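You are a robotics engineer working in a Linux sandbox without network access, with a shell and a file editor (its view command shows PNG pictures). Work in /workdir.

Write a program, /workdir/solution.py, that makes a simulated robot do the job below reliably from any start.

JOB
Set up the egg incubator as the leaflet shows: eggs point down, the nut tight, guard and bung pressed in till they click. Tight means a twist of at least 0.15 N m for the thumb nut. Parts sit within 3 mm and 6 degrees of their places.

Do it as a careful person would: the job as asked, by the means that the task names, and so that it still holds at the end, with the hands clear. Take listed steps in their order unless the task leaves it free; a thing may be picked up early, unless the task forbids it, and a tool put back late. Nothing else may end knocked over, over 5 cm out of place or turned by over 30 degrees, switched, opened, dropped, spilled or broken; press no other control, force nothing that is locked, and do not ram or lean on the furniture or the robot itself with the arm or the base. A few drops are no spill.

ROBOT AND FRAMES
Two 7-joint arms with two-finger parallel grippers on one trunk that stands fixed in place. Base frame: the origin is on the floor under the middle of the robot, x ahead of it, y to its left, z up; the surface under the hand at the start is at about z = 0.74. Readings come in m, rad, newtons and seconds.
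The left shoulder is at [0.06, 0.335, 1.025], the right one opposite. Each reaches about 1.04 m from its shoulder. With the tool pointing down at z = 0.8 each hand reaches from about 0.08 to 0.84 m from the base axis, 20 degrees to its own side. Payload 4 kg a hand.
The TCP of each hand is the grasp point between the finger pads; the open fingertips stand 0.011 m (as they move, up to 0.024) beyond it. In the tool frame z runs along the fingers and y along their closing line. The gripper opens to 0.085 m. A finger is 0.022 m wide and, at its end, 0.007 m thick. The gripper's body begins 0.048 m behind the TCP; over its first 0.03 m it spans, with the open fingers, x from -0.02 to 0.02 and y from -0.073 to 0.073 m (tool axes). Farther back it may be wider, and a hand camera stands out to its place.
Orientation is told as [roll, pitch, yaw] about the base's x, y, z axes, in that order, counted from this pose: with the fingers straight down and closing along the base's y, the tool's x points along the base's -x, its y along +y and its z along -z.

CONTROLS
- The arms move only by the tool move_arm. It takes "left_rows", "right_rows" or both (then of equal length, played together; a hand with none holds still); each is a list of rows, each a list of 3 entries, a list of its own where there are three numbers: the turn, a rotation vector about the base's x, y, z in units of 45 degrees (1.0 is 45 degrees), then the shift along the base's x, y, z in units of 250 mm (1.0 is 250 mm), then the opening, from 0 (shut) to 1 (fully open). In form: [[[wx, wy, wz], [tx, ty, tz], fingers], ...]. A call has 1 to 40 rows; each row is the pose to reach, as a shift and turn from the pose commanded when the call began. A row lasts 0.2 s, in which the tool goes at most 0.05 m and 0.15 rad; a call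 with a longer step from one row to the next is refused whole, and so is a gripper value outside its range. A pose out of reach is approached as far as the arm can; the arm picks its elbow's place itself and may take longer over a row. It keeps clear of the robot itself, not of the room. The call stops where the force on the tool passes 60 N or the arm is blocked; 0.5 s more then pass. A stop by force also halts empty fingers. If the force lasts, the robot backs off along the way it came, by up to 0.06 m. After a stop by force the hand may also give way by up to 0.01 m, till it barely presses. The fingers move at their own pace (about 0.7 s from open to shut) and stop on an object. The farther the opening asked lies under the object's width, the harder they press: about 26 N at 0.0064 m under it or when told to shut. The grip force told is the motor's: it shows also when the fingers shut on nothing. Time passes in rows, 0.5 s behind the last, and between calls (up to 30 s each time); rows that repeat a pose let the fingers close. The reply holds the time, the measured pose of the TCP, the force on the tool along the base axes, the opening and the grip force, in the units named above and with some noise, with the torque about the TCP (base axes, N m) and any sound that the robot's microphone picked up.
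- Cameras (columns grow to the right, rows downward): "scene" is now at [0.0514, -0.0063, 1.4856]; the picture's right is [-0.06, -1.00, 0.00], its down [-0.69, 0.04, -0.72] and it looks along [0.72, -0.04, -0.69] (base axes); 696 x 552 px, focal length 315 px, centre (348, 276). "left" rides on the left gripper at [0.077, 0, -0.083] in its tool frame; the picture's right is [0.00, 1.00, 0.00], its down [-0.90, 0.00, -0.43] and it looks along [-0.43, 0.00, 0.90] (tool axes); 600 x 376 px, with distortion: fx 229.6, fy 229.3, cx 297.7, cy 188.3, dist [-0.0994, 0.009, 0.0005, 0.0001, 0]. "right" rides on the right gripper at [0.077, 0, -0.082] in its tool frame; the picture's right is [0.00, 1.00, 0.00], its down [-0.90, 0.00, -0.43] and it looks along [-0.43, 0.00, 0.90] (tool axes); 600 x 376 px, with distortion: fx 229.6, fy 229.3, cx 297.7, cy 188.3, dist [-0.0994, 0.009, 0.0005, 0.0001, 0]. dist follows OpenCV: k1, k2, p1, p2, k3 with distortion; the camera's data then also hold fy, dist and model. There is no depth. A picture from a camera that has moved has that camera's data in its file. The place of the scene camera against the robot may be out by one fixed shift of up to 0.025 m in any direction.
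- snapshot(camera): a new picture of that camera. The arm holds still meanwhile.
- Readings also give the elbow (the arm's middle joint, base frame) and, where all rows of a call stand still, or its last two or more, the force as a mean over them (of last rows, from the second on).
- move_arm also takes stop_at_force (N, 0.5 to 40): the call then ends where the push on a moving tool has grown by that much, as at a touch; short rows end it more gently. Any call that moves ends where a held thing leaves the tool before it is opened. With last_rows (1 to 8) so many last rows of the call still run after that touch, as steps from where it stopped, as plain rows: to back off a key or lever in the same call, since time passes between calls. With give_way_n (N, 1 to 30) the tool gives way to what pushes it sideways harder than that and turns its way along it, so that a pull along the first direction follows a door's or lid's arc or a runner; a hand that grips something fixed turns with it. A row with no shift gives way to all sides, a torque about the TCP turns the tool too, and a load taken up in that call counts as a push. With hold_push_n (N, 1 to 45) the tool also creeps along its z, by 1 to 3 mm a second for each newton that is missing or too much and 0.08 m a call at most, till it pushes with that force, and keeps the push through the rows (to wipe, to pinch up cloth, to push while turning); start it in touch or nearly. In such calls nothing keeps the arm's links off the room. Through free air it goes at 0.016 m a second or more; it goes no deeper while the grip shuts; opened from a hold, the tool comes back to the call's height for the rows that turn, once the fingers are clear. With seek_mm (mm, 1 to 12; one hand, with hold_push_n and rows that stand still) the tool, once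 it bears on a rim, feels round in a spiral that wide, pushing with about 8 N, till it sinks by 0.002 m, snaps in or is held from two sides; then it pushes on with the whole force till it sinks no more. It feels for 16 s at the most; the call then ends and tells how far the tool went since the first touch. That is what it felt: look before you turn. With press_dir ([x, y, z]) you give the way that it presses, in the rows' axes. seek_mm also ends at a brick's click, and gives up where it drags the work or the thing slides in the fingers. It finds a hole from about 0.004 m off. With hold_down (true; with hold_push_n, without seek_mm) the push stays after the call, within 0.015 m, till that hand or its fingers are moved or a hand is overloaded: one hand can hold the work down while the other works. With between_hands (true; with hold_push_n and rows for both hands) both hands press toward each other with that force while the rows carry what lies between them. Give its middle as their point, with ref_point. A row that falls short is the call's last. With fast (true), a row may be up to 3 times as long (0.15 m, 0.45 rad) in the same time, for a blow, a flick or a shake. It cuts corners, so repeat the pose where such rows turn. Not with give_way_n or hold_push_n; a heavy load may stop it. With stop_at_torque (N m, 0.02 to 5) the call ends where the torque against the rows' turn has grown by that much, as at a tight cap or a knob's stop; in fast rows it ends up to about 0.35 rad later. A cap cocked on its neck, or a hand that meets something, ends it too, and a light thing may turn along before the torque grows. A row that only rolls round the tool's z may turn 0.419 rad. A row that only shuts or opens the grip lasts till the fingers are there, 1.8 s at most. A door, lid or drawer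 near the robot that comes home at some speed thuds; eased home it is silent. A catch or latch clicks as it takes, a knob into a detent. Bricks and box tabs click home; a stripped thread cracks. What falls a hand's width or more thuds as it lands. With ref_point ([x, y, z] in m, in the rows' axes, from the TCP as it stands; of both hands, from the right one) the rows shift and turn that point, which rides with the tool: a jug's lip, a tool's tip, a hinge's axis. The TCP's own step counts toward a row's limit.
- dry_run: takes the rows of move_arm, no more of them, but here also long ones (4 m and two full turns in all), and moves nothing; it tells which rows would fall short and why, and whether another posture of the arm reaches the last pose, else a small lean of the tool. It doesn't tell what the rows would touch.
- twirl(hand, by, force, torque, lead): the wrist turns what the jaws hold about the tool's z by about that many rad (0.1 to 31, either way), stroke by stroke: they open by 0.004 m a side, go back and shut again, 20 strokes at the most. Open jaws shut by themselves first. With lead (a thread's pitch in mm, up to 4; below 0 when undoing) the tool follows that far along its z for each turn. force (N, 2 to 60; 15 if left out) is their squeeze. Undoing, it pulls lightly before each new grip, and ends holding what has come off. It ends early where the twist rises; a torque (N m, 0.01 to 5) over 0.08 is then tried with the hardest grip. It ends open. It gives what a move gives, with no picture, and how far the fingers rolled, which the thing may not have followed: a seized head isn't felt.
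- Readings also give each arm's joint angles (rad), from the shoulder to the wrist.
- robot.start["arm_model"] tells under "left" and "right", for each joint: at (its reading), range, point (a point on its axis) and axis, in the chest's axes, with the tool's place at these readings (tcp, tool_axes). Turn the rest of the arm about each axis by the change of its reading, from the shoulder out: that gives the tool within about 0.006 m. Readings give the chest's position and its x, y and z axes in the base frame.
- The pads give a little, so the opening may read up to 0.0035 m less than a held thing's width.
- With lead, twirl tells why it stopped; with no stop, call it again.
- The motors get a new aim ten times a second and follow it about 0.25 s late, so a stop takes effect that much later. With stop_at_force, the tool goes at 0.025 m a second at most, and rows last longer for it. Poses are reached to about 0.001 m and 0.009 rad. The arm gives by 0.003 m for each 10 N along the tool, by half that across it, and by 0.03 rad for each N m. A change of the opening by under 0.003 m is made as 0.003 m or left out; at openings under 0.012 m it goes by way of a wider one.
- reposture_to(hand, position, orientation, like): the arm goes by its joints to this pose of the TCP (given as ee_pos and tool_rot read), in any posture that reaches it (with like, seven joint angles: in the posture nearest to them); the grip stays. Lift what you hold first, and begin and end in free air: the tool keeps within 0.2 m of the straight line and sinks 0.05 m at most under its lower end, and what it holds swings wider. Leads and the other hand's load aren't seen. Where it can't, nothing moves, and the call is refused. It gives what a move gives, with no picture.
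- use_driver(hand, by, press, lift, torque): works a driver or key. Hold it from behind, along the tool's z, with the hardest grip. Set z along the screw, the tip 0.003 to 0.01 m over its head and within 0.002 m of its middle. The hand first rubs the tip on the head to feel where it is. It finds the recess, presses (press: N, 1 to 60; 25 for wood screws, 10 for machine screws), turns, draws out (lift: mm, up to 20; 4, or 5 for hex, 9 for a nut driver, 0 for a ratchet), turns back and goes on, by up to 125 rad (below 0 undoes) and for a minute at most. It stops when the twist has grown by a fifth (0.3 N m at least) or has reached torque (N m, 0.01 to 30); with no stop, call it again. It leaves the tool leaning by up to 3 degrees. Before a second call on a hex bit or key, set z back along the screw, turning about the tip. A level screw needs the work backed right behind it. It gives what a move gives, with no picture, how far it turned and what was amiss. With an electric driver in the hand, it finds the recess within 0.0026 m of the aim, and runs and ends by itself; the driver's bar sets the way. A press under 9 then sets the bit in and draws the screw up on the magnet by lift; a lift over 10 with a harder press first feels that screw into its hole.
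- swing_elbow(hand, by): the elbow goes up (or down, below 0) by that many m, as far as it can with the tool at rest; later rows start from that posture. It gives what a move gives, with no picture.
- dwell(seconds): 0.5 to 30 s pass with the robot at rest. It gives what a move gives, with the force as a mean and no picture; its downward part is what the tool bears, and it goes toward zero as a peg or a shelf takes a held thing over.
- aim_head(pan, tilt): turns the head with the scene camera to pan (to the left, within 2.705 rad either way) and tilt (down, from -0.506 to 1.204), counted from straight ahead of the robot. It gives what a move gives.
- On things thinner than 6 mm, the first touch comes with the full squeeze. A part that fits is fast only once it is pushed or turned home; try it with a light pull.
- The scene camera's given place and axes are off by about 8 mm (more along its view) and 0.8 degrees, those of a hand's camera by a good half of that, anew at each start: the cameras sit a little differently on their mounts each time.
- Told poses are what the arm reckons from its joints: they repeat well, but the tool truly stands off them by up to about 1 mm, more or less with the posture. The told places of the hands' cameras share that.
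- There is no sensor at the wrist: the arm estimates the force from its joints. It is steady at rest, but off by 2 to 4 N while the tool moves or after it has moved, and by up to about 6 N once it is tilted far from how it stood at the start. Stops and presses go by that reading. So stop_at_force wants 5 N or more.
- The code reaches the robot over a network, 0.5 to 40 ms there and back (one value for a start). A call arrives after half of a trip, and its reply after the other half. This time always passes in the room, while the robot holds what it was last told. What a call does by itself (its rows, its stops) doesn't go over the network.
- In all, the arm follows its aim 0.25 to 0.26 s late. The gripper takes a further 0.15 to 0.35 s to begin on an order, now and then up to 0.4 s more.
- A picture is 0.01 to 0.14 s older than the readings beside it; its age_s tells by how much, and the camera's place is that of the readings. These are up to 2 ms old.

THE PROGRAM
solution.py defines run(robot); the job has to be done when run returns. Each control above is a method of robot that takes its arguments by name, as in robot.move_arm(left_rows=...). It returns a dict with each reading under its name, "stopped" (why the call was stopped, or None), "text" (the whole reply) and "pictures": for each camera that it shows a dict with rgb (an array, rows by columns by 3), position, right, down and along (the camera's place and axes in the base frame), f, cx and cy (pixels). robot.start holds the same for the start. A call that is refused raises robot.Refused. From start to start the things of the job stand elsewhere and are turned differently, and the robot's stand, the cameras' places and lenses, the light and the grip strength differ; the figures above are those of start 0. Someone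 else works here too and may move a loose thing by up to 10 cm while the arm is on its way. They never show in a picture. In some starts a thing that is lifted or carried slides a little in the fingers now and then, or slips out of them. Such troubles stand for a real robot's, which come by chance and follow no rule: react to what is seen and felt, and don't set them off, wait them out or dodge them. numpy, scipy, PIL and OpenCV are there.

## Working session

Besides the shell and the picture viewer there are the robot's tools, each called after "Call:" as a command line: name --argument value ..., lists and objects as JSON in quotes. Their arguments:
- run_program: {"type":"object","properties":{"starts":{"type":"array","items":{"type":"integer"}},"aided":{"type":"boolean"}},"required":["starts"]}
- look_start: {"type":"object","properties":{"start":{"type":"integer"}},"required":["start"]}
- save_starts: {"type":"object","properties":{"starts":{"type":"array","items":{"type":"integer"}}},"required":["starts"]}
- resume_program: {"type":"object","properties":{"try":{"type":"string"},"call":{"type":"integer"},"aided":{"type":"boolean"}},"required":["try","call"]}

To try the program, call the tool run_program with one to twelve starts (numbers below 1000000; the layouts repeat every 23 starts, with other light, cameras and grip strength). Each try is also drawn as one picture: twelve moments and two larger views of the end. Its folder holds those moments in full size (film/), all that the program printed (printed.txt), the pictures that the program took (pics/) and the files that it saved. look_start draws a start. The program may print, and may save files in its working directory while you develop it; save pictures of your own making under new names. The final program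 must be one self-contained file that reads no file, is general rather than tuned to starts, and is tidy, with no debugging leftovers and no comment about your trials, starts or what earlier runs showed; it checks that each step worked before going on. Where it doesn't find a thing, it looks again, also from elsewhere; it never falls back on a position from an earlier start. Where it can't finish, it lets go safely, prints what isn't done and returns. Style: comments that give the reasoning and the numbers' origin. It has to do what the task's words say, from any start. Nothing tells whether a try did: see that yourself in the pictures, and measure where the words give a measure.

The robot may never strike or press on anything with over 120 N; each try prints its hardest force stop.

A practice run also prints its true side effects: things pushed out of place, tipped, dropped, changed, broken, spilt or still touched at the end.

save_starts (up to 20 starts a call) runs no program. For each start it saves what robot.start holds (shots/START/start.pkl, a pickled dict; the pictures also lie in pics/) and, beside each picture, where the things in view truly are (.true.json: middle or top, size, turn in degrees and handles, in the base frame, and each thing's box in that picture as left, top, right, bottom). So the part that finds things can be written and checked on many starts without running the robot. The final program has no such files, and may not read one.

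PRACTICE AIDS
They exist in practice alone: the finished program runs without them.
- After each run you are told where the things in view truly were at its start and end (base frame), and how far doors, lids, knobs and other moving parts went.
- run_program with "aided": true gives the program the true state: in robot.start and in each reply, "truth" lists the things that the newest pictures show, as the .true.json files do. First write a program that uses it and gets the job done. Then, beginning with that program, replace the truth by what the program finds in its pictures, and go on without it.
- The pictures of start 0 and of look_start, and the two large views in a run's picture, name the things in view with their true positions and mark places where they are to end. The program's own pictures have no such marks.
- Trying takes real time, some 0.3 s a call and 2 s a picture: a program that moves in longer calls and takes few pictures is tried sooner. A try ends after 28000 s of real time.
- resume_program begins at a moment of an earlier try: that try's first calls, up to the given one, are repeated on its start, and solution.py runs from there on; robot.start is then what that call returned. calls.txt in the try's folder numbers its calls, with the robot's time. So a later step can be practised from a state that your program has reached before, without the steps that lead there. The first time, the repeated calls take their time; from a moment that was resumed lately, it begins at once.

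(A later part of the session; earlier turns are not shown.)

```bash
cd /workdir && cat src/p3_arm.py
```

```text
# ---------------------------------------------------------------------------------------------------------------
# Moving
# ---------------------------------------------------------------------------------------------------------------

DOWN = np.diag([-1.0, 1.0, -1.0])                       # the tool's axes at roll = pitch = yaw = 0
UPPER_ARM, FOREARM, WRIST = 0.4208, 0.3143, 0.3095      # between the joints of arm_model, and on to the TCP
FULL_OPENING = 85 * MM
ROW_SHIFT, ROW_TURN = 0.042, 0.13                       # a little under what one row may take
SIGHT = np.linspace([77, 0, -83], [15, 0, -10], 8) * MM     # the camera's line of sight to the fingertips
HOVER = 70 * MM                                         # from this high the camera's axis meets the grasp point


def tool_axes(angles):
    return Rotation.from_euler('xyz', angles).as_matrix() @ DOWN


def tool_angles(R):
    return Rotation.from_matrix(R @ DOWN).as_euler('xyz')


def rotation_between(R0, R1):
    return Rotation.from_matrix(R1 @ R0.T).as_rotvec()


def dot(a, b):
    return np.sum(a * b, -1)


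def barrier(x, easy, limit):
    """A cost that is 0 up to `easy`, grows to 1 at `limit` and is infinite beyond."""
    return np.where((x - limit) * (limit - easy) > 0, np.inf, ramp(x, easy, limit) ** 2)


def crowding(R, p, points, things):
    """The cost of the hand's points being near things, at each of the poses (R, p); infinite at a touch."""
    world = points @ R.transpose(0, 2, 1) + p[:, None]
    cost = np.where(world[..., 2].min(1) < TABLE + 2.5 * MM, np.inf, 0.0)
    for thing in things:
        near = np.isfinite(cost) & (np.linalg.norm(p - thing.middle, axis=1) < thing.shape.radius + 0.2)
        if near.any():
            gap = thing.gap(world[near], 25 * MM).min(1)
            cost[near] += np.where(gap < 1.5 * MM, np.inf, 5 * (np.exp(-gap / (5 * MM)) - np.exp(-5)))
    return cost


def clearance(R, p, points, things):
    """How far the hand's points are from anything, and from the table, at each of the poses (R, p)."""
    world = points @ R.transpose(0, 2, 1) + p[:, None]
    height = world[..., 2].min(1) - TABLE
    return np.min([thing.gap(world).min(1) for thing in things] + [height], 0), height


class Arm:
    """One arm with its gripper and camera. R and p are the tool's pose as last told."""

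    def __init__(self, robot, side):
        self.robot, self.side, self.camera = robot, side, Camera()
        self.outward = 1 if side == 'left' else -1
        start = robot.start
        self.shoulder = start['chest position'] + np.dot(start['arm_model'][side]['point'][1], start['chest axes'])
        self.read(start)
        self.asked = min(self.opening, FULL_OPENING)
        self.load = None        # the thing in the fingers, in the tool's frame
        self.width = self.grasp = self.illusion = self.origin = None      # of that grip: see Job.take
        self.parked = self.clicked = self.dropped = False

    def read(self, reply):
        self.reply, self.stopped = reply, reply['stopped']
        self.R, self.p = tool_axes(reply[self.side + '_tool_rot']), np.array(reply[self.side + '_ee_pos'])
        self.opening, self.squeeze = reply[self.side + '_opening'], reply[self.side + '_grip_force']
        self.joints = reply[self.side + '_joint angles']

    def call(self, control, **arguments):
        self.parked = False
        try:
            reply = getattr(self.robot, control)(**arguments)
        except self.robot.Refused as refusal:
            raise Trouble(f'the {self.side} arm refused to move ({refusal})')
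        self.read(reply)
        self.dropped |= 'left the tool' in (self.stopped or '')
        self.clicked |= any(line.startswith('heard') and ('snap' in line or 'click' in line)
                            for line in reply['text'].splitlines())

    @property
    def held(self):
        return self.load.moved(self.R, self.p)

    def look(self):
        picture = self.robot.snapshot(camera=self.side)['pictures'][self.side]
        return View(picture, self.camera, self.R, self.p, self.opening, self.load and self.held)

    def posture(self, R, p):
        """For tool poses, with the elbow at its highest: how far the wrist is from the shoulder, and the joints."""
        y, z = R[..., 1], R[..., 2]
        wrist = p - WRIST * z - self.shoulder
        span = np.linalg.norm(wrist, axis=-1)
        heading = np.arctan2(wrist[..., 1], wrist[..., 0])
        elbow = np.arccos(np.clip((span ** 2 - UPPER_ARM ** 2 - FOREARM ** 2) / (2 * UPPER_ARM * FOREARM), -1, 1))
        rise = np.arcsin(wrist[..., 2] / span) + np.arctan2(FOREARM * np.sin(elbow), UPPER_ARM + FOREARM * np.cos(elbow))
        level = np.stack([np.cos(heading), np.sin(heading), 0 * heading], -1)
        forearm = level * np.cos(rise - elbow)[..., None] + UP * np.sin(rise - elbow)[..., None]
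        hinge, across = np.cross(forearm, z), np.cross(UP, level)
        roll = np.arctan2(dot(np.cross(across, hinge), forearm), dot(across, hinge))
        bend = np.arccos(np.clip(dot(forearm, z), -1, 1))
        twist = np.arctan2(dot(np.cross(hinge, y), z), -dot(hinge, y))
        return span, heading, np.pi / 2 - rise, elbow, roll, bend, twist

    def strain(self, R, p):
        """The cost of holding the tool at these poses; the limits leave room for the elbow to be elsewhere."""
        span, heading, _, _, roll, bend, twist = self.posture(R, p)
        return (3 * barrier(span, 0.68, 0.728) + barrier(span, 0.42, 0.3)
                + 2 * barrier(-self.outward * heading, 35 * DEG, 62 * DEG)      # across the trunk
                + 2 * barrier(bend, 1.75, 1.96) + 2 * barrier(bend * np.cos(roll), 0.7, 0.25)
                + 2 * barrier(np.abs(twist), 1.9, 2.7))

    def effort(self, R, p, points, things):
        """The cost of working at these poses, coming from straight above."""
        cost = self.strain(R, p) / 2 + self.strain(R, p + HOVER * UP) / 2
        # An upright tool sees best, and level jaws don't press a thing into what it stands on.
        cost += 3 * barrier(np.arccos(np.clip(-R[:, 2, 2], -1, 1)), 0, 56 * DEG)
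        cost += 3 * barrier(np.abs(R[:, 2, 1]), 0, np.sin(32 * DEG))
        possible = np.isfinite(cost)
        cost[possible] += crowding(R[possible], p[possible], points, things)
        sight = SIGHT @ R.transpose(0, 2, 1) + p[:, None]
        cost += 5 * np.any([thing.gap(sight).min(1, initial=1) < 3 * MM for thing in things], 0)
        return cost

    def follow(self, poses, **options):
        """Plays poses that are one row apart; tells whether the tool came to the last."""
        while poses:
            # A row's turn counts from where its call began, so a call has to end before half a turn.
            axes = [self.R] + [R for R, _ in poses[:40]]
            turned = np.cumsum([np.linalg.norm(rotation_between(a, b)) for a, b in zip(axes, axes[1:])])
            part, poses = poses[:np.sum(turned < 2.8)], poses[np.sum(turned < 2.8):]
            rows = [[(rotation_between(self.R, R) / (45 * DEG)).tolist(), ((p - self.p) / 0.25).tolist(),
                     self.asked / FULL_OPENING] for R, p in part]
            self.call('move_arm', **{self.side + '_rows': rows}, **options)
            R, p = part[-1]
            short, askew = np.linalg.norm(p - self.p), np.linalg.norm(rotation_between(self.R, R))
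            if self.stopped or short > 6 * MM or askew > 0.02:
                return False
        return True

    def move(self, R, p, step=20 * MM, **options):
        """Goes straight to a pose, `step` in each row."""
        shift, rotation = p - self.p, rotation_between(self.R, R)
        count = int(max(np.linalg.norm(shift) / step, np.linalg.norm(rotation) / (step * ROW_TURN / ROW_SHIFT))) + 1
        shares = np.r_[np.arange(1, count + 1) / count, 1]
        return self.follow([(turn(rotation * s) @ self.R, self.p + shift * s) for s in shares], **options)

    def descend(self, R, p, heights):
        """Comes down over p by stages. Each takes out the error of the last, and the joints keep their sense,
        whereas going back and forth would leave up to 1 mm of play each time."""
        for height in heights:
            self.move(R, p + height * UP)

    def rise(self, by=HOVER):
        """Goes straight up, and draws in toward the shoulder if the arm is too short for that."""
        p = self.p + by * UP
        inward = unit((self.shoulder - p) * [1, 1, 0])
        while by > 0 and self.posture(self.R, p)[0] > 0.732:
            p = p + 2 * MM * inward
        return self.move(self.R, p, 15 * MM)

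    def set_opening(self, opening):
        self.asked = float(np.clip(opening, 0, FULL_OPENING))
        self.follow([(self.R, self.p)])

    def points(self):
        """Points on the hand and on its load, in the tool's frame."""
        points = [hand_points(self.opening)[::2], hand_points(self.asked)[1::2]]
        if self.load:
            shape = self.load.shape
            points += [skin(c, h, 15 * MM) @ self.load.R.T + self.load.p for c, h in zip(shape.centres, shape.halves)]
        return np.vstack(points)

    def route(self, R, p, things):
        """The cheapest of some ways to a pose: up, across while turning, and down, drawn in as far as is needed."""
        start, change = tool_angles(self.R), tool_angles(R) - tool_angles(self.R)
        # The last joint can't pass half a turn either way, which decides the way round for the yaw.
        (_, heading, *_), (_, new_heading, *_, twist) = self.posture(self.R, self.p), self.posture(R, p)
        expected = twist + self.outward * self.joints[6] + new_heading - heading
        change[2] = expected + wrap(change[2] - expected)
        points = self.points()
        ends, best = np.array([self.p, p]), (np.inf, None)
        inward = unit((self.shoulder - ends) * [1, 1, 0])
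        for detour, lift, draw in sorted((lift + draw / 2, lift, draw) for lift in (0, 0.02, 0.04, 0.07, 0.1, 0.14, 0.2)
                                         for draw in (0, 0.03, 0.07, 0.12, 0.2)):
            if 20 * detour >= best[0]:
                break
            corner = ends + inward * np.minimum(draw, np.linalg.norm(self.shoulder - ends, axis=1) - 0.35)[:, None].clip(0)
            corner[:, 2] = np.maximum(ends[:, 2], ends[:, 2].min() + lift)
            angles, places, crossing = [], [], []
            for a, b, s0, s1 in ((self.p, corner[0], 0, 0), (corner[0], corner[1], 0, 1), (corner[1], p, 1, 1)):
                count = max(np.linalg.norm(b - a) / ROW_SHIFT, np.abs(change).sum() * (s1 - s0) / ROW_TURN)
                if count > 0.02:
                    # Each leg's last pose comes twice, so that the arm doesn't cut the corner.
                    s = np.r_[np.arange(1, int(count) + 2) / (int(count) + 1), 1][:, None]
                    angles.append(start + change * (s0 + (s1 - s0) * s)), places.append(a + (b - a) * s)
                    crossing += [s1 > s0] * len(s)
            if not places:
                return [(R, p)]
            axes, places = tool_axes(np.vstack(angles)), np.vstack(places)
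            span, *_, roll, bend, _ = self.posture(axes, places)
            gap, height = clearance(axes, places, points, things)
            # Something may have been moved unseen, so the way across passes over the tallest loose thing, an egg.
            low = height[crossing].min(initial=1)
            cost = (20 * detour + 40 * np.exp(-gap.min() / (8 * MM)) + 8 * np.exp(-gap / (10 * MM)).sum()
                    + 8 * ramp(low, 80 * MM, 50 * MM) + 10 * ramp(span, 0.715, 0.74).max() ** 2 + 50 * (span > 0.735).sum()
                    + 10 * ramp(bend, 1.85, 2.05).max() ** 2 + 10 * ramp(bend * np.cos(roll), 0.5, 0.1).max() ** 2)
            if gap.min() > 2 * MM and cost < best[0]:
                best = cost, list(zip(axes, places))
        if best[1] is None:
            raise Trouble(f'there is no free way for the {self.side} hand')
        return best[1]

    def travel(self, R, p, things):
        """Goes to a pose over the things. The controller lets the elbow drift; if that leaves the tool short,
        the arm takes a fresh posture high up and near the shoulder, and goes again."""
        for _ in range(4):
            if clearance(self.R[None], self.p[None], self.points(), things)[0] < 4 * MM:
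                self.rise(25 * MM)
        for retry in range(3):
            if self.follow(self.route(R, p, things)) or self.lost_load():
                return
            if retry == 0:
                self.call('swing_elbow', hand=self.side, by=0.1)
                continue
            clear = np.r_[self.shoulder[:2] + 0.42 * unit((self.p - self.shoulder)[:2]), 1.04]
            self.follow(self.route(self.R, clear, things))
            angles = tool_angles(R)
            _, heading, upper, elbow, roll, bend, twist = self.posture(R, clear)
            like = [-self.outward * heading, upper, 0, elbow, self.outward * roll, bend, -self.outward * twist]
            self.call('reposture_to', hand=self.side, position=clear.tolist(), orientation=angles.tolist(),
                      like=[float(q) for q in like])
        raise Trouble(f'the {self.side} arm did not reach {np.round(p, 2)}')

    def lost_load(self):
        """Empty fingers go on to the opening asked, where the motor's force ends unless they are shut."""
        return self.load is not None and (self.dropped or self.squeeze < 4 or self.opening < self.width - 4.5 * MM)

    def check_load(self):
        if self.lost_load():
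            raise Trouble(f'the {self.load.kind} slipped out of the fingers')

    def park(self, things):
        if not self.parked:
            self.travel(tool_axes([0, 0, self.outward * 60 * DEG]), np.array([0.30, self.outward * 0.52, 1.03]), things)
            self.parked = True


# ---------------------------------------------------------------------------------------------------------------
# Choosing how to take and set down a thing
# ---------------------------------------------------------------------------------------------------------------

# Where a kind is gripped (mm): the place on its axis, its width there, how far past it the fingertips should reach.
# The second places on pot, nut and bung keep the fingers off the table when such a part has fallen upside down.
GRIPS = {'pot': [((0, 0, 26), 46, 12), ((0, 0, 13), 46, 9)], 'guard': [((0, 0, 19), 16, 7)],
         'plate': [((-31, 0, 22), 16, 12)], 'nut': [((0, 0, 15), 26, 6), ((0, 0, 9.5), 26, 6)],
         'egg': [((0, 0, EGG_WAIST), 42.6, 9)], 'cover': [((0, 0, 80), 12, 8)],
         'bung': [((0, 0, 14), 26.6, 5), ((0, 0, 7.5), 26.6, 6)],
         'thermometer': [((0, 0, 39.7), 30, 5), ((0, 0, 14), 3.2, 6)]}
# A part that has rolled against something leaves no room for a finger beside it, but can be taken by its ends.
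# Of the thermometer it is the ends of the head, with one finger above the stem.
END_GRIPS = {'pot': ((0, 0, 18), 36, 9), 'nut': ((0, 0, 11), 22, 9), 'egg': ((0, 0, 28.5), 56.5, 9),
             'bung': ((0, 0, 10), 20, 9), 'thermometer': ((0, 0, 39.7), 13.5, -4)}
SPINS = np.arange(0, 360, 15) * DEG
ROOM = 12 * MM, 7 * MM      # how much wider than a thing the fingers open to take it, and to let it go


def is_round(kind):
    return kind not in ('plate', 'cover')


class Holds:
    """All the ways to hold a kind of thing, as tool poses in its frame, indexed by [way, spin about its axis].

    If they can, the jaws close across the thing's axis: then the tool can lean without tilting the thing.
    """

    def __init__(self, kind):
        spins = np.array([0, np.pi]) if kind == 'cover' else SPINS
        grips = [(*grip, 0, pitch, k) for k, grip in enumerate(GRIPS[kind]) for pitch in np.arange(-180, 180, 7.5)]
        if kind in END_GRIPS:
            grips += [(*END_GRIPS[kind], roll, 0, 4) for roll in (-90, 90)]
        ways = [(np.array(centre) * MM, width * MM, depth * share * MM, roll * DEG, pitch * DEG,
                 cost + 3 * (1 - share) ** 2)
                for centre, width, depth, roll, pitch, cost in grips for share in (1, 0.65, 0.35)]
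        self.centre, self.width, depth, roll, self.pitch, cost = map(np.array, zip(*ways))
        angles = np.stack(np.broadcast_arrays(roll[:, None], self.pitch[:, None], spins), -1)
        self.R = tool_axes(angles.reshape(-1, 3)).reshape(len(ways), len(spins), 3, 3)
        beyond = depth - np.array([finger_reach(width) for width in self.width])
        self.p = self.centre[:, None] + self.R[..., 2] * beyond[:, None, None]
        self.cost = np.repeat(cost[:, None], len(spins), 1)
        if kind == 'plate':
            # Jaws that close along the plate keep it from tipping about its post, and the camera then sees past
            # its side; over its long end the camera would see nothing else.
            self.cost += 2 * self.R[..., 0, 0] ** 2 + 3 * ramp(self.R[..., 0, 0], 0.3, 0.7)
        for way, width in enumerate(self.width):
            # The hand must be clear of the rest of the thing; for a round thing one spin tells for all.
            some = slice(1) if is_round(kind) else slice(None)
            world = open_hand(width, ROOM[1]) @ self.R[way, some].transpose(0, 2, 1) + self.p[way, some, None]
            self.cost[way] += np.where(SHAPES[kind].distance(world).min(1) < 1.5 * MM, np.inf, 0)

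    def efforts(self, arms, thing, others, room):
        """The cost of each hold on the thing where it is, indexed by [arm, way, spin]."""
        R, p = thing.R @ self.R, thing.p + self.p @ thing.R.T
        cost = np.full((len(arms),) + self.cost.shape, np.inf)
        for width in np.unique(self.width):
            chosen = np.isfinite(self.cost) & (self.width == width)[:, None] & (R[..., 2, 2] < -0.5)
            for k, arm in enumerate(arms):
                cost[k][chosen] = arm.effort(R[chosen], p[chosen], open_hand(width, room), others)
        return cost


@functools.lru_cache(None)
def open_hand(width, room):
    """The hand's points around a thing; the fingertips are taken as far out as they come when they close."""
    return hand_points(width + room) + UP * (finger_reach(width) - finger_reach(width + room))


holds_of = functools.lru_cache(None)(Holds)


class Plan:
    """The best hand and hold to bring a thing to a goal, given the efforts at both ends."""

    def __init__(self, arms, thing, goal, taking, setting):
        holds = holds_of(thing.kind)
        total = taking + holds.cost + (setting.min(2, keepdims=True) if is_round(thing.kind) else setting)
        total += np.array([0.3 * arm.parked for arm in arms])[:, None, None]
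        k, way, spin = np.unravel_index(np.argmin(total), total.shape)
        self.thing, self.goal, self.arm, self.cost = thing, goal, arms[k], total[k, way, spin]
        self.R, self.p, self.width, self.centre = holds.R[way, spin], holds.p[way, spin], holds.width[way], holds.centre[way]
        self.pitch = holds.pitch[way]

    def tool(self):
        return self.thing.R @ self.R, self.thing.p + self.thing.R @ self.p


def free_spots(thing, others, near, count):
    """Roomy places on the table, well within both arms' reach, from `near` outward."""
    grid = np.mgrid[0.32:0.63:0.02, -0.5:0.36:0.02, TABLE + 0.015:TABLE + 1].reshape(3, -1).T
    room = np.min([other.distance(grid) for other in others], 0) - thing.shape.radius
    merit = np.where(room > 15 * MM, np.minimum(room, 0.09) - 0.12 * np.linalg.norm(grid - near, axis=1), -np.inf)
    spots = []
    while len(spots) < count and np.isfinite(merit.max()):
        spots.append(grid[np.argmax(merit), :2])
        merit[np.linalg.norm(grid[:, :2] - spots[-1], axis=1) < 0.15] = -np.inf
    return spots


def resting_places(thing, others, near):
    """Poses in which the thing can be put down for a fresh grip."""
    places = []
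    for xy in free_spots(thing, others, near, 3):
        for tilt, height in RESTS.get(thing.kind, [(0, thing.shape.middle[2] / MM)]):
            # It is put down upright, on its side, or as it is; but an egg isn't stood on its point on the bare table.
            if 75 < tilt <= 90 or (abs(tilt * DEG - thing.tilt) < 0.2 if tilt else thing.kind != 'egg'):
                turnable = 0 < tilt < 180 or not is_round(thing.kind)
                places += [resting(thing.kind, xy, yaw, (tilt, height)) for yaw in (SPINS[::3] if turnable else [0])]
    return places + holder_seats(thing.kind, others)


def plan_move(arms, parts, goals, things, failed):
    """The best next move toward getting one of the parts into one of the goals (the first is preferred).

    Where no single hold serves at both ends, the move ends at a resting place from which the next one can.
    Holds like the failed ones, tool poses (R, p), are shunned. There is no plan if no part can be taken.
    """
    holds = holds_of(parts[0].kind)

    def efforts(thing, part, room):
        return holds.efforts(arms, thing, [t for t in things if t is not part], room)

    @functools.lru_cache(None)
    def setting(k, inside):
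        # A part that is in the incubator already, but badly, isn't in its own way.
        cost = efforts(goals[k].released(), inside, ROOM[1]) + goals[k].reluctance
        if goals[k].kind == 'thermometer':
            cost += 1.5 * ramp(holds.pitch, 5 * DEG, 30 * DEG)[:, None]     # the head would hide the stem
        return cost

    def shunned(part):
        return sum(8 * (np.sum(part.R @ holds.R * R, (2, 3)) > 1 + 2 * np.cos(40 * DEG))
                   for R, p in failed if np.linalg.norm(p - part.middle) < 60 * MM)

    def onward(part, taking):
        inside = part if any(np.linalg.norm(part.p - goal.p) < 0.15 for goal in goals) else None
        best = None
        for k, goal in enumerate(goals):
            plan = Plan(arms, part, goal, taking, setting(k, inside))
            best = plan if best is None or plan.cost < best.cost else best
            if best.cost < 5:
                break
        return best

    for room in ROOM:
        takings = [efforts(part, part, room) + shunned(part) for part in parts]
        plans = [onward(part, taking) for part, taking in zip(parts, takings)]
        for k, part in enumerate(parts):
            # An awkward direct move is weighed against two easy ones, but not while another part goes easily.
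            if plans[k].cost > 12 and (part.tilt > 0.5 or min(plan.cost for plan in plans) > 12):
                for place in resting_places(part, [t for t in things if t is not part], (part.p + goals[0].p) / 2):
                    there = efforts(place, part, ROOM[0])
                    plan = Plan(arms, part, place, takings[k], there)
                    if plan.cost + 4 < plans[k].cost:
                        # If no move leads on from there either, it still helps that the part is more upright,
                        # or at least out in the open somewhere else.
                        righted, elsewhere = part.tilt - place.tilt, np.linalg.norm(part.p - place.p) > 0.08
                        hope = 40 if righted > 0.7 else 80 if righted > -0.7 and elsewhere else np.inf
                        plan.cost += 4 + min(onward(part, there).cost, hope)
                        plans[k] = min(plans[k], plan, key=lambda p: p.cost)
        # Lying parts go first: the tool has to lean to set them upright, which takes room.
        best = min(plans, key=lambda plan: plan.cost - 20 * (plan.thing.tilt > 0.5))
        if np.isfinite(best.cost):
            best.room = room
            return best
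    return None
```

```bash
cd /workdir && sed -n 1,310p src/p4_job.py
```

```text
# ---------------------------------------------------------------------------------------------------------------
# The job
# ---------------------------------------------------------------------------------------------------------------

PARTS = {'plate': 1, 'cover': 1, 'stand': 1, 'pot': 1, 'guard': 1, 'nut': 1, 'bung': 1, 'egg': 6, 'block': 1,
         'thermometer': 1}

# For each part (mm): what holds it; where on that its foot ends; and three heights above that place: where it
# can first meet its holder, below which it is surely caught, and where it rests till it is pressed or turned home.
SEATS = {'pot': ('base', [(-100, 0, 22)], (8, 5.5, 0)),
         'guard': ('pot', [(0, 0, 30)], (6, 4.2, 2)),
         'plate': ('base', [(30, 0, 42)], (22, 6, 0)),
         'nut': ('base', [(61, 0, 48)], (16, 12, 7)),
         'egg': ('plate', [(x, y, -11.5) for x, y in EGG_HOLES], (10, 3, 0)),
         'cover': ('base', [(0, 0, 42)], (9, 5, 0)),
         'bung': ('cover', [(-100, 0, 62)], (9, 11, 7)),
         'thermometer': ('cover', [(95, 0, 35)], (33, 20, 0))}

# From 0.23 m up a picture spans some 0.5 by 0.3 m, so these spots cover the table within reach twice over.
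SURVEY = {'right': [(0.39, -0.45), (0.62, -0.55), (0.70, -0.33), (0.63, -0.12), (0.39, -0.13)],
          'left': [(0.41, 0.36), (0.68, 0.33), (0.63, 0.10), (0.39, 0.10)]}

TOPS = {'plate': 6, 'base': 22, 'stand': 30, 'cover': 68}       # mm: level faces that a dropped part may stay on

TIGHT = 0.22        # N m: the 0.15 asked for, and half as much again for the error of the wrist's estimate
THREAD_PITCH = 1    # mm, of an M6 stud


class Seat(Thing):
    """A part's place in the incubator, which goes along with its holder."""

    def __init__(self, kind, holder, place, reluctance=0):
        super().__init__(kind, holder.R, holder.at(*place))
        self.holder, self.place, self.reluctance = holder, place, reluctance
        self.entry, self.caught, self.proud = np.array(SEATS[kind][2]) * MM

    def renewed(self):
        return Seat(self.kind, self.holder, self.place)

    def released(self):
        """Where the fingers let go. Leaning ones would touch the cover before the thermometer's head does,
        so its stem slides the last 8 mm by itself."""
        return Thing(self.kind, self.R, self.p + (8 * MM if self.kind == 'thermometer' else self.proud) * UP)

    def holds(self, part, proud=0):
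        """Whether the part is here, with a margin on the 3 mm and 6 degrees asked for."""
        off = part.middle - self.middle
        off[2] -= np.clip(off[2], 0, proud)
        angle = part.tilt if is_round(part.kind) else np.linalg.norm(rotation_between(self.R, part.R))
        slack = 2 if proud else 1       # a part that has yet to be pressed or turned home may sit askew
        return max(np.hypot(*off[:2]), abs(off[2])) < 2.2 * MM * slack and angle < 4 * DEG * slack


class Job:
    def __init__(self, robot):
        self.arms = [Arm(robot, side) for side in ('right', 'left')]
        self.things = []        # all that is known to be on the table or in the incubator, but not what is held
        self.built = []         # the base and the parts that are in place
        self.area = REACH       # where things are looked for
        self.task, self.busy, self.spot = None, self.arms[0], None      # the kind worked on, by which arm, and where
        self.failed = []        # tool poses with which a part could not be taken
        self.twists = itertools.cycle((20, 145, -60, 90))       # each new search looks from another side

    # ---- Finding things

    def go(self, arm, R, p):
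        for other in self.arms:
            if other is not arm:
                other.park(self.things)
        arm.check_load()
        arm.travel(R, p, self.things)
        arm.check_load()

    def view_from(self, arm, xy, height, twist):
        """A picture from above xy, or from as near as the arm gets; twist 0 has the camera on the far side."""
        away = np.asarray(xy)[:2] - arm.shoulder[:2]
        R = tool_axes([0, 0, np.arctan2(away[1], away[0]) + np.pi - arm.outward * twist * DEG])
        if not arm.load:
            arm.asked = FULL_OPENING
        points = arm.points()
        for back, up in sorted(itertools.product(np.arange(0, 0.7, 0.01), np.arange(0, 0.13, 0.02)), key=sum):
            distance = max(np.linalg.norm(away) - back, 0.33)
            p = np.r_[arm.shoulder[:2] + distance * unit(away), TABLE + height + up]
            if arm.posture(R, p)[0] < 0.712 and crowding(R[None], p[None], points, self.things) < 0.2:
                break
        self.go(arm, R, p)
        return arm.look()

    def views_of(self, point, height):
        """Two pictures of a point from different sides; of a thing that is hard to see, from new sides each time."""
        arm, twist = self.nearer_arm(point), next(self.twists)
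        return [self.view_from(arm, point, height, side) for side in (twist, twist - 120 * np.sign(twist))]

    def nearer_arm(self, point):
        return min(self.arms, key=lambda arm: np.linalg.norm(point - arm.shoulder) + 0.1 * arm.parked - bool(arm.load))

    def sweep(self, arm, twist):
        return [self.view_from(arm, xy, 0.23, twist) for xy in SURVEY[arm.side]]

    def calibrate(self, arm):
        """Sweeps the table and learns how the camera really sits, from close pictures of the base from three sides."""
        for twist in (145, 90, 30):
            views = self.sweep(arm, twist)
            learn_table_colour(views)
            self.things = self.things or find_leaflet(views)
            for base in search('base', views, [], self.area)[:1]:
                close = [self.view_from(arm, base.p, 0.13, side) for side in (140, 50, -40)]
                if fit(base, close + best_views(views, base.middle, 2), reaches=(14, 10, 6, 4, 2.5, 1.5),
                       calibrate=True) > 0.65:
                    arm.camera.calibrated = True
                    return base, views + close
                arm.camera.mount = np.zeros(6)
        raise Trouble('the base is nowhere to be seen')

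    def missing(self):
        known = [thing.kind for thing in self.things + [arm.load for arm in self.arms if arm.load]]
        return {kind: count - known.count(kind) for kind, count in PARTS.items() if known.count(kind) < count}

    def parts_missing(self):
        return any(kind in SEATS for kind in self.missing())

    def unbuilt(self, kind):
        return [thing for thing in self.things if thing.kind == kind and thing not in self.built]

    def search_missing(self, views, area=True, kinds=PARTS, lift=0):
        """Takes note of what the views show for sure, and looks closer at what they only hint at."""
        hints, area = [], self.area & area
        for kind, count in self.missing().items():
            if kind not in kinds:
                continue
            found = self.search_seats(kind, views) + search(kind, views, self.things, area, count, lift)
            if kind == self.task and not is_round(kind) and not any(t.score > 0.65 for t in found):
                found = sorted(found + search_leaning(kind, views, self.things, area), key=lambda t: -t.score)
            # How a thing lies, if it doesn't stand upright, shows only from close by.
            self.things += [t for t in found if sure(t, FROM_AFAR * (kind in SEATS)) and t.tilt < 0.5][:count]
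            hints += [t for t in found if kind in SEATS and t not in self.things and enough(t, -0.12)]
        for hint in hints:
            if hint.kind in self.missing():
                self.look_closer(hint, views, lift)

    def search_seats(self, kind, views):
        """A part that has been lost from sight may be in its seat after all."""
        parts = [Thing(kind, seat.R, seat.p + seat.proud * UP) for seat in self.free_seats(kind)
                 if kind == self.task and all(part.distance(seat.middle) > 0 for part in self.unbuilt(kind))]
        for part in parts:
            fit_either_end(part, best_views(views, part.middle), self.things, (4, 2.5, 1.5), loose(2, 2, 2))
        return [part for part in parts if enough(part, FROM_NEAR)]

    def look_closer(self, hint, views, lift):
        views = self.views_of(hint.middle, hint.middle[2] - TABLE + 0.1) + best_views(views, hint.middle, 1)
        area = self.area & around(hint.middle, hint.shape.radius + 0.02)
        found = self.search_seats(hint.kind, views) + search(hint.kind, views, self.things, area, 1, lift)
        # A thing that has fallen may lean on another, but that has to fit clearly better.
        leaning = [fit_leaning(thing, views, self.things) for thing in found[:1] + [hint]]
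        best = max(found[:1] + leaning, key=lambda thing: thing.score - 0.12 * (thing in leaning))
        if sure(best, FROM_NEAR):
            self.things.append(best)

    def survey(self):
        views = []
        for arm in self.arms:
            base, seen = self.calibrate(arm)
            views += seen
        self.built, self.things, self.area = [base], [base] + find_leaflet(views), REACH & find_table(views)
        self.search_missing(views)
        self.search_table(views)

    def search_table(self, views):
        twist = next(self.twists)
        for arm in sorted(self.arms, key=lambda arm: arm.parked):
            if self.parts_missing():
                views = views + self.sweep(arm, twist)
                self.search_missing(views)

    def search_tops(self, point):
        """If the part in work isn't on the table, it may have fallen onto something near the point."""
        for thing in [t for t in self.things if t.kind in TOPS and np.linalg.norm(t.middle - point) < 0.3]:
            if self.task in self.missing() and is_round(self.task):
                lift = thing.p[2] + TOPS[thing.kind] * MM - TABLE
                views = self.views_of(thing.middle, lift + 0.14)
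                self.search_missing(views, around(thing.middle, thing.shape.radius), [self.task], lift)

    def refitted(self, thing, views, freedom=None):
        """The thing as these views show it, or None if it isn't within a few millimetres of where it was."""
        others, trials = [t for t in self.things if t is not thing], [thing.copy() for _ in range(3)]
        rate(trials[0], views, others)
        if trials[0].seen < 0.1:
            return trials[0]        # nothing speaks against it
        # A wide search finds it farther off, a narrow one isn't led astray by other edges.
        fit(trials[1], views, others, (6, 4, 2.5, 1.5), freedom)
        fit(trials[2], views, others, (2.5, 1.5, 1.5), freedom)
        best = max(trials[1:], key=lambda trial: trial.evidence)
        return best if enough(best) and np.linalg.norm(best.middle - thing.middle) < 6 * MM else None

    def still_there(self, thing, views, freedom=None):
        """Tells whether the views show the thing where it was, and if so takes its exact place from them."""
        trial = self.refitted(thing, views, freedom)
        if trial:
            thing.R, thing.p, thing.score = trial.R, trial.p, trial.score
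        return trial is not None

    def look_around(self, point):
        """After a surprise: checks what lies round a point, forgets what has gone, and looks for what is missing."""
        arm, views = self.nearer_arm(point), []
        for twist in (110, 0, -110):
            views.append(self.view_from(arm, point, 0.2, twist))
            if len(views) < 2:
                continue
            if not is_round(self.task):     # a fallen plate or cover hides things that haven't moved
                self.search_missing(views, around(point, 0.33), [self.task])
            for thing in [t for t in self.things if t.shape.outlines and t not in self.built]:
                rate(thing, views, self.things)
                if thing.seen > 0.25 and np.linalg.norm(thing.middle - point) < 0.25 \
                        and not self.still_there(thing, best_views(views, thing.middle)):
                    self.things.remove(thing)
            self.follow_incubator(views)
            self.search_missing(views, around(point, 0.33))
            if not self.parts_missing():
                return
        self.search_tops(point)
        self.search_table(views)

    def follow_incubator(self, views):
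        """If the incubator has been moved, all that is built into it has gone along."""
        outer = next((part for part in self.built if part.kind == 'cover'), self.built[0])
        if self.still_there(outer, views):
            return
        local = {part: part.seen_from(outer.R, outer.p) for part in self.built}
        for found in search(outer.kind, views, [], around(outer.p, 0.13), lift=outer.p[2] - TABLE):
            # What tells its ends apart may be hidden by now, but it has been slid, not turned end for end.
            found.shift(np.zeros(3), UP * np.pi * (abs(wrap(found.yaw - outer.yaw)) > np.pi / 2))
            moved = {part: local[part].moved(found.R, found.p) for part in self.built}
            fit(found, views, [moved[part] for part in self.built if part is not outer], (6, 4, 2.5, 1.5))
            if enough(found, FROM_AFAR):
                for part in self.built:
                    part.R, part.p = found.R @ local[part].R, found.p + found.R @ local[part].p
                return

    # ---- Taking, carrying and setting down

    def take(self, plan):
        arm, part = plan.arm, plan.thing
        arm.asked = plan.width + plan.room
        R, p = plan.tool()
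        self.failed.append((R, p))      # till it has worked
        self.go(arm, R, p + HOVER * UP)
        views = [arm.look()]
        if not self.still_there(part, views):
            self.things.remove(part)
            raise Moved(f'the {part.kind} is not where it was')
        R, p = plan.tool()
        arm.descend(R, p, [0.8 * HOVER, 0.65 * HOVER])
        if not arm.move(R, p, 5 * MM, stop_at_force=10):
            raise Trouble(f'the fingers met something on their way to the {part.kind}')
        # The second picture shows the part still between the fingers, and with the first it gives its height too.
        views.append(arm.look())
        if not self.refitted(part, views[1:], on_table(part) + loose(0, 1.5, 2)):
            self.things.remove(part)
            raise Moved(f'the {part.kind} is not between the fingers')
        self.still_there(part, views, on_table(part) + loose(0, 1, 0))
        arm.width, arm.grasp, arm.origin, arm.dropped = plan.width, plan.centre, part, False
        limit = np.array([[1 * MM], [1.2 * DEG]])       # more comes from a shadow on the table, and won't last
        arm.illusion = np.clip(self.apparent_slip(arm, part, views[1]), -limit, limit)
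        R, p = plan.tool()
        if np.linalg.norm(p - arm.p) > 1.2 * MM:
            arm.move(R, p)
        # Asking 3.5 mm less than an egg's width is the lightest grip there is; 6.5 mm less gives the full force.
        arm.set_opening(plan.width - (3.5 if part.kind == 'egg' else 6.5) * MM)
        arm.load = part.seen_from(arm.R, arm.p)
        arm.load.p[1] -= (arm.load.p + arm.load.R @ arm.grasp)[1]       # the fingers have centred it
        self.things.remove(part)
        if arm.lost_load() or arm.opening > plan.width + 3.5 * MM:
            raise Trouble(f'the fingers did not close on the {part.kind}')
        self.failed.pop()
        arm.rise()

    def apparent_slip(self, arm, thing, view):
        """The shift and turn (tool axes) by which a thing between the fingers fits one picture best."""
        # Its weight draws it down between the pads and swings it about them. An egg can also roll sideways,
        # and the plate can roll on its post.
        across, down = arm.R[:, 1], unit(np.cross(arm.R[:, 1], np.cross(arm.R[:, 1], UP)))
        shifts = np.c_[down * 4 * MM, np.cross(across, down) * 0.5 * MM, across * 0.2 * MM]
        turns = np.c_[np.cross(across, down) * (1.5 if thing.kind == 'egg' else 0.3), across * 1.5,
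                      thing.R[:, 2] * (2.3 if thing.kind == 'plate' else 0.3)] * DEG
        lever = thing.middle - (thing.p + thing.R @ arm.grasp)
        freedom = np.block([[shifts, np.cross(turns.T, lever).T], [np.zeros((3, 3)), turns]])
        others, held, trials = [t for t in self.things if t is not thing], view.held, []
        view.held = None
        for slid in (0, 5 * MM, 10 * MM):
            trials.append(thing.copy())
            trials[-1].shift(slid * down)
            if fit(trials[-1], [view], others, (6, 4, 2.5, 1.5), freedom) > 0.75:
                break
        view.held = held
        best = max(trials, key=lambda t: t.score - 0.05 * trials.index(t))
        return np.array([best.middle - thing.middle, rotation_between(thing.R, best.R)]) @ arm.R

    def look_at_load(self, arm):
        """Takes a picture, and measures in it whether the load has slid or turned between the fingers.

        One picture tells depth and tilt badly, but it errs alike each time: its error at the grasp is taken off.
        """
        arm.check_load()
        view = arm.look()
        slipped = arm.load.copy()
        slipped.shift(*self.apparent_slip(arm, view.held, view) - arm.illusion)
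        # Light and background alone move an edge by up to half a pixel.
        if outline_shift(view, view.held, slipped.moved(arm.R, arm.p)) > 0.8:
```

```bash
cd /workdir && sed -n 311,610p src/p4_job.py
```

```text
            arm.load = slipped
            view.held = arm.held
        return view

    def spun_for(self, arm, goal):
        """The turn about its own axis with which the load goes most easily into the goal's pose, and that cost."""
        spins = turn(np.outer(SPINS if is_round(goal.kind) else [0], UP))
        R = goal.R @ spins @ arm.load.R.T
        cost = arm.effort(R, goal.p - R @ arm.load.p, open_hand(arm.width, ROOM[1]), self.things)
        return spins[np.argmin(cost)], cost.min()

    def tool_for(self, arm, goal, spin, above=0):
        R = goal.R @ spin @ arm.load.R.T
        return R, goal.p + above * UP - R @ arm.load.p

    def let_go(self, arm):
        """Opens the fingers just enough to free the load, and returns it as a thing on the table."""
        part, arm.load = arm.held, None
        arm.set_opening(arm.width + ROOM[1])
        self.things.append(part)
        return part

    def rest(self, arm, place):
        """Puts the load down on the table, for a fresh grip."""
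        spin, _ = self.spun_for(arm, place)
        self.go(arm, *self.tool_for(arm, place, spin, HOVER))
        self.look_at_load(arm)
        if not arm.move(*self.tool_for(arm, place, spin, 6 * MM), 4 * MM, stop_at_force=7) \
                and arm.held.p[2] > place.p[2] + 10 * MM:
            raise Trouble(f'something is in the way of putting the {place.kind} down')
        arm.move(*self.tool_for(arm, place, spin, -1 * MM), 1 * MM, stop_at_force=5)
        part = self.let_go(arm)
        part.R, part.p = place.R, place.p
        arm.rise()

    def set_aside(self, arm):
        """Puts the load down wherever it can rest."""
        places = resting_places(arm.held, self.things, arm.p)
        if all(thing.distance(np.r_[arm.origin.middle[:2], TABLE]) > 20 * MM for thing in self.things):
            places.append(arm.origin)
        self.rest(arm, min(places, key=lambda place: self.spun_for(arm, place)[1] - 5 * (place is arm.origin)))

    def measure_holder(self, seat, views):
        """Each posture of the arm has its own error of about 1 mm, so the holder is measured from this one."""
        holder = seat.holder
        if not self.still_there(holder, views, loose(0.7, 0.3, 0, 0 if is_round(holder.kind) else 0.25)):
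            raise Moved(f'the {holder.kind} is not where it was')
        return seat.renewed()

    def insert(self, arm, seat):
        """Lowers the load into its seat, lets go, and measures how it sits."""
        spin, cost = self.spun_for(arm, seat.released())
        if not np.isfinite(cost):
            raise Trouble(f'the {seat.kind} cannot be brought in with this grip')
        self.spot = seat.middle
        self.go(arm, *self.tool_for(arm, seat, spin, HOVER))
        views = [self.look_at_load(arm)]
        seat = self.measure_holder(seat, views)
        # If the part lands on a rim, it is lifted and tried a little aside, in widening rings; nothing is dragged.
        stride = (2.2 if seat.kind == 'thermometer' else 0.9) * MM
        for k, aside in enumerate(np.vstack([np.zeros((2, 3)), circle(0, 0, 0, stride, 6), circle(0, 0, 0, 2 * stride, 10)])):
            if not arm.move(*self.tool_for(arm, seat, spin, seat.entry + 14 * MM), 5 * MM, stop_at_force=12) and k == 0:
                raise Trouble(f'something is in the way of the {seat.kind}')
            if k < 2:
                view = self.look_at_load(arm)
                if seat.kind != 'cover':        # whose own edges now lie too close to the base's
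                    views.append(view)
                    seat = self.measure_holder(seat, views)
            R, p = self.tool_for(arm, seat, spin)
            arm.descend(R, p + aside, seat.entry + np.array([10, 6.5, 3]) * MM)
            if self.lower(arm, R, p + aside, seat):
                break
        else:
            raise Trouble(f'the {seat.kind} does not go in')
        part = self.let_go(arm)
        part.R, part.p = seat.R, seat.p + seat.proud * UP
        if seat.kind == 'thermometer':      # for which the tool may lean too far to see the cover well
            arm.rise()
            return self.inspect(part, seat, self.views_of(seat.middle, 0.17))
        views = [arm.look()]
        arm.rise()
        self.inspect(part, seat, views + [arm.look()])

    def lower(self, arm, R, p, seat):
        """Goes down till the load is in or bears on something; tells whether it is in."""
        arm.check_load()
        # A stop takes 0.25 s and the arm's stiffness is 3.3 N/mm at most, so rows of 1 and 2 mm add 4 and 8 N to it.
        gentle = seat.kind in ('egg', 'thermometer')
        end = p + seat.released().p - seat.p - (1 if gentle else 3) * MM * UP
        arm.move(R, end, (1 if gentle else 2) * MM, stop_at_force=5 if gentle else 7)
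        return arm.p[2] - p[2] < seat.caught

    def inspect(self, part, seat, views):
        """Measures a part that has been set in; the holder is measured in the same pictures, so errors cancel."""
        if part.kind not in ('guard', 'cover'):     # which hide their holders
            self.measure_holder(seat, views)
        spin = 0 if is_round(part.kind) else 2
        fit_either_end(part, views, self.things, (6, 4, 2.5, 1.5), loose(3, 2, 5 if part.kind == 'egg' else 1, spin))
        if part.kind == 'egg' and (part.tilt > 2.5 * DEG or part.score < 0.75):
            # From one side only, a tilt toward the camera is underrated.
            views = views + self.views_of(seat.middle, 0.16)
            self.measure_holder(seat, views)
            fit_either_end(part, views, self.things, (8, 6, 4, 2.5, 1.5), loose(3, 2, 12))
        if not enough(part):
            self.things.remove(part)
            raise Trouble(f'the {part.kind} is not to be seen in its place')

    def free_seats(self, kind):
        holder, places, _ = SEATS.get(kind, (None, [], None))
        # The middle holes of the plate come first, while there is room for the fingers beside them.
        seats = [Seat(kind, thing, place, 3 * (place[0] != 0 and kind == 'egg'))
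                 for thing in self.built if thing.kind == holder for place in places]
        return [seat for seat in seats if not any(t.kind == kind and t.distance(seat.middle) < 0 for t in self.built)]

    def seated(self, kind):
        """A part of this kind that has been set in well but isn't counted as built yet, with its seat."""
        return next(((part, seat) for part in self.unbuilt(kind) for seat in self.free_seats(kind)
                     if seat.holds(part, seat.proud)), None)

    def bring(self, kind):
        """Makes one move toward a seat."""
        seats = self.free_seats(kind)
        for arm in self.arms:
            if arm.load:
                return self.insert(arm, min(seats, key=lambda seat: self.spun_for(arm, seat.released())[1]))
        if not self.unbuilt(kind):
            self.spot = self.built[0].middle
            raise Trouble(f'the {kind} was not found')
        # A part that sits badly in a seat is put right before another is brought.
        inside = [part for part in self.unbuilt(kind) if any(part.distance(seat.middle) < 0 for seat in seats)]
        parts = inside or self.unbuilt(kind)
        plan = plan_move(self.arms, parts, seats, self.things, self.failed)
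        if not plan:
            self.spot = parts[0].middle
            if inside or not is_round(kind):
                raise Trouble(f'neither hand can take the {kind} where it is')
            return self.draw_out(parts[0])
        self.busy, self.spot = plan.arm, plan.thing.middle
        self.take(plan)
        if isinstance(plan.goal, Seat):
            self.insert(plan.arm, plan.goal)
        else:
            self.rest(plan.arm, plan.goal)

    def install(self, kind, fasten=None):
        """Works on one part of this kind till it is seen in its seat and, if it has to be fastened, is fast."""
        self.task, trouble = kind, None
        for arm in self.arms:
            arm.clicked = False
        for _ in range(12):
            try:
                if trouble:
                    self.recover(trouble)
                    trouble = None
                if not self.seated(kind):
                    self.bring(kind)
                part, seat = self.seated(kind) or (None, None)
                if part and (not fasten or fasten(part, seat)):
                    part.R = seat.R if is_round(kind) else turn(UP * part.yaw)
                    return self.built.append(part)
            except Trouble as new:
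                print(f'Setback: {new}.')
                trouble = new
        raise trouble or Trouble(f'the {kind} is not right')

    def recover(self, trouble):
        """Frees the hand, and takes stock of what lies round the place where things went wrong."""
        arm = self.busy
        if arm.load:
            self.spot = arm.held.middle
            if arm.lost_load() or arm.opening > arm.width + 3.5 * MM:
                arm.load = None
                arm.set_opening(max(arm.opening, arm.width) + ROOM[1])
        arm.rise(np.clip(TABLE + 0.16 - arm.p[2], 0, HOVER))
        # If only its seat has moved the load is kept, unless it is the cover, which spoils the view.
        if arm.load and (arm.load.kind == 'cover' or not isinstance(trouble, Moved)):
            self.set_aside(arm)
        if self.spot is not None:
            self.look_around(self.spot)

    # ---- Pressing and turning

    def stand_over(self, part, point, opening, pitches):
        """The best arm and tool pose that has the middle of the fingertips at a point of the part."""
        R = tool_axes([[0, pitch * DEG, spin] for pitch in pitches for spin in SPINS])
        # Leaning fingers touch with the lower edge of their 22 mm wide ends.
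        p = point - R[..., 2] * finger_reach(opening) + R[..., 0] * 11 * MM * np.sign(R[:, 2:, 0].round(2))
        others = [thing for thing in self.things if thing is not part]
        cost = np.array([arm.effort(R, p, hand_points(opening), others) + 0.3 * arm.parked
                         + 10 * (1 + R[:, 2, 2]) for arm in self.arms])
        k, best = np.unravel_index(np.argmin(cost), cost.shape)
        if not np.isfinite(cost[k, best]):
            raise Trouble(f'neither hand reaches the {part.kind}')
        return self.arms[k], R[best], p[best] - part.p

    def come_over(self, part, point, opening, pitches=(0, 8, -8, 16, -16, 24, -24)):
        """Brings a hand to hover over a point of a part; returns it with the pose to go down to."""
        arm, R, offset = self.stand_over(part, point, opening, pitches)
        self.busy, self.spot = arm, part.middle
        arm.asked = opening + ROOM[0]
        self.go(arm, R, part.p + offset + HOVER * UP)
        if not self.still_there(part, [arm.look()], loose(3, 0, 0)):
            raise Moved(f'the {part.kind} is not where it was')
        return arm, R, part.p + offset

    def draw_out(self, part):
        """Where no finger fits beside a part, the fingertips bear lightly on its top and draw it into the open."""
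        points, ways = part.points, circle(0, 0, 0, 1, 24)
        ahead = points + ways[:, None, None] * np.array([5, 15, 30])[:, None, None] * MM
        room = np.min([thing.gap(ahead).min(2) for thing in self.things if thing is not part], 0).sum(1)
        way = ways[np.argmax(room + 8 * MM * ways @ unit(np.array([0.5, 0, TABLE]) - part.p))]
        top = points[points[:, 2] > points[:, 2].max() - 0.5 * MM].mean(0)
        arm, R, p = self.come_over(part, top, 0)
        arm.set_opening(0)
        arm.descend(R, p, [10 * MM, 4 * MM])
        arm.move(R, p - 6 * MM * UP, 1 * MM, stop_at_force=5)
        # A part that rolls goes half as far as the fingers, and so stays under their 22 mm wide ends.
        arm.move(R, arm.p + 30 * MM * way, 2 * MM, hold_push_n=6)
        arm.rise()
        self.things.remove(part)
        self.look_around(part.middle)

    def press_home(self, part, seat):
        """Presses on a push fit with shut fingers till it clicks; if it won't, it is set in afresh."""
        for force in (28, 40):      # push fits take up to 30 N, and the force is known to 4 N
            arm, R, p = self.come_over(part, part.at(0, 0, part.shape.high[2] / MM), 0)
            arm.set_opening(0)
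            arm.descend(R, p, [10 * MM, 4 * MM])
            # Arm and pads give 0.6 mm for each newton; the rows go a little farther, so that the force ends the call.
            arm.move(R, p - (seat.proud + (0.6 * force + 4) * MM) * UP, 1.2 * MM, stop_at_force=force)
            arm.rise()
            if any(arm.clicked for arm in self.arms):
                part.p = seat.p
                return True
        self.bring(part.kind)
        return False

    def tighten(self, nut, seat):
        """Runs the nut down its stud; tells whether it took the torque and is seen to be down on the plate."""
        (_, _, height), width, depth = GRIPS['nut'][0]
        arm, R, p = self.come_over(nut, nut.at(0, 0, height - depth), width * MM, [0])
        arm.descend(R, p, [30 * MM, 20 * MM])
        if not arm.move(R, p, 4 * MM, stop_at_force=10):
            raise Trouble('the fingers met something on their way to the nut')
        # The nut has some 7 turns to go; a call of 12 rad takes five strokes.
        for _ in range(6):
            arm.call('twirl', hand=arm.side, by=12, lead=THREAD_PITCH, torque=TIGHT)
            if arm.stopped:
                break
        tight = 'torque asked for' in (arm.stopped or '')
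        nut.p = seat.p + (not tight) * seat.proud / 2 * UP
        arm.asked = arm.opening
        arm.rise()
        self.inspect(nut, seat, [arm.look()])
        return tight and seat.renewed().holds(nut)

    def finish(self):
        """Leaves the hands empty and clear of the work."""
        for arm in self.arms:
            try:
                if arm.load and not arm.lost_load():
                    self.set_aside(arm)
                arm.load = None
                arm.park(self.things)
            except Trouble as trouble:
                print(f'Could not tidy up: {trouble}.')

    def steps(self):
        return [('finding the parts', self.survey),
                ('the pot', lambda: self.install('pot')),
                ('the guard', lambda: self.install('guard', self.press_home)),
                ('the egg plate', lambda: self.install('plate')),
                ('the thumb nut', lambda: self.install('nut', self.tighten)),
                *[(f'egg {n}', lambda: self.install('egg')) for n in range(1, 7)],
                ('the cover', lambda: self.install('cover')),
                ('the bung', lambda: self.install('bung', self.press_home)),
                ('the thermometer', lambda: self.install('thermometer'))]


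def run(robot):
    job = Job(robot)
    steps = job.steps()
    for k, (_, step) in enumerate(steps):
        try:
            step()
        except Trouble as trouble:
            print(f'Stopped: {trouble}. Not done: {", ".join(name for name, _ in steps[k:])}.')
            break
    else:
        print('The incubator is set up.')
    job.finish()
```

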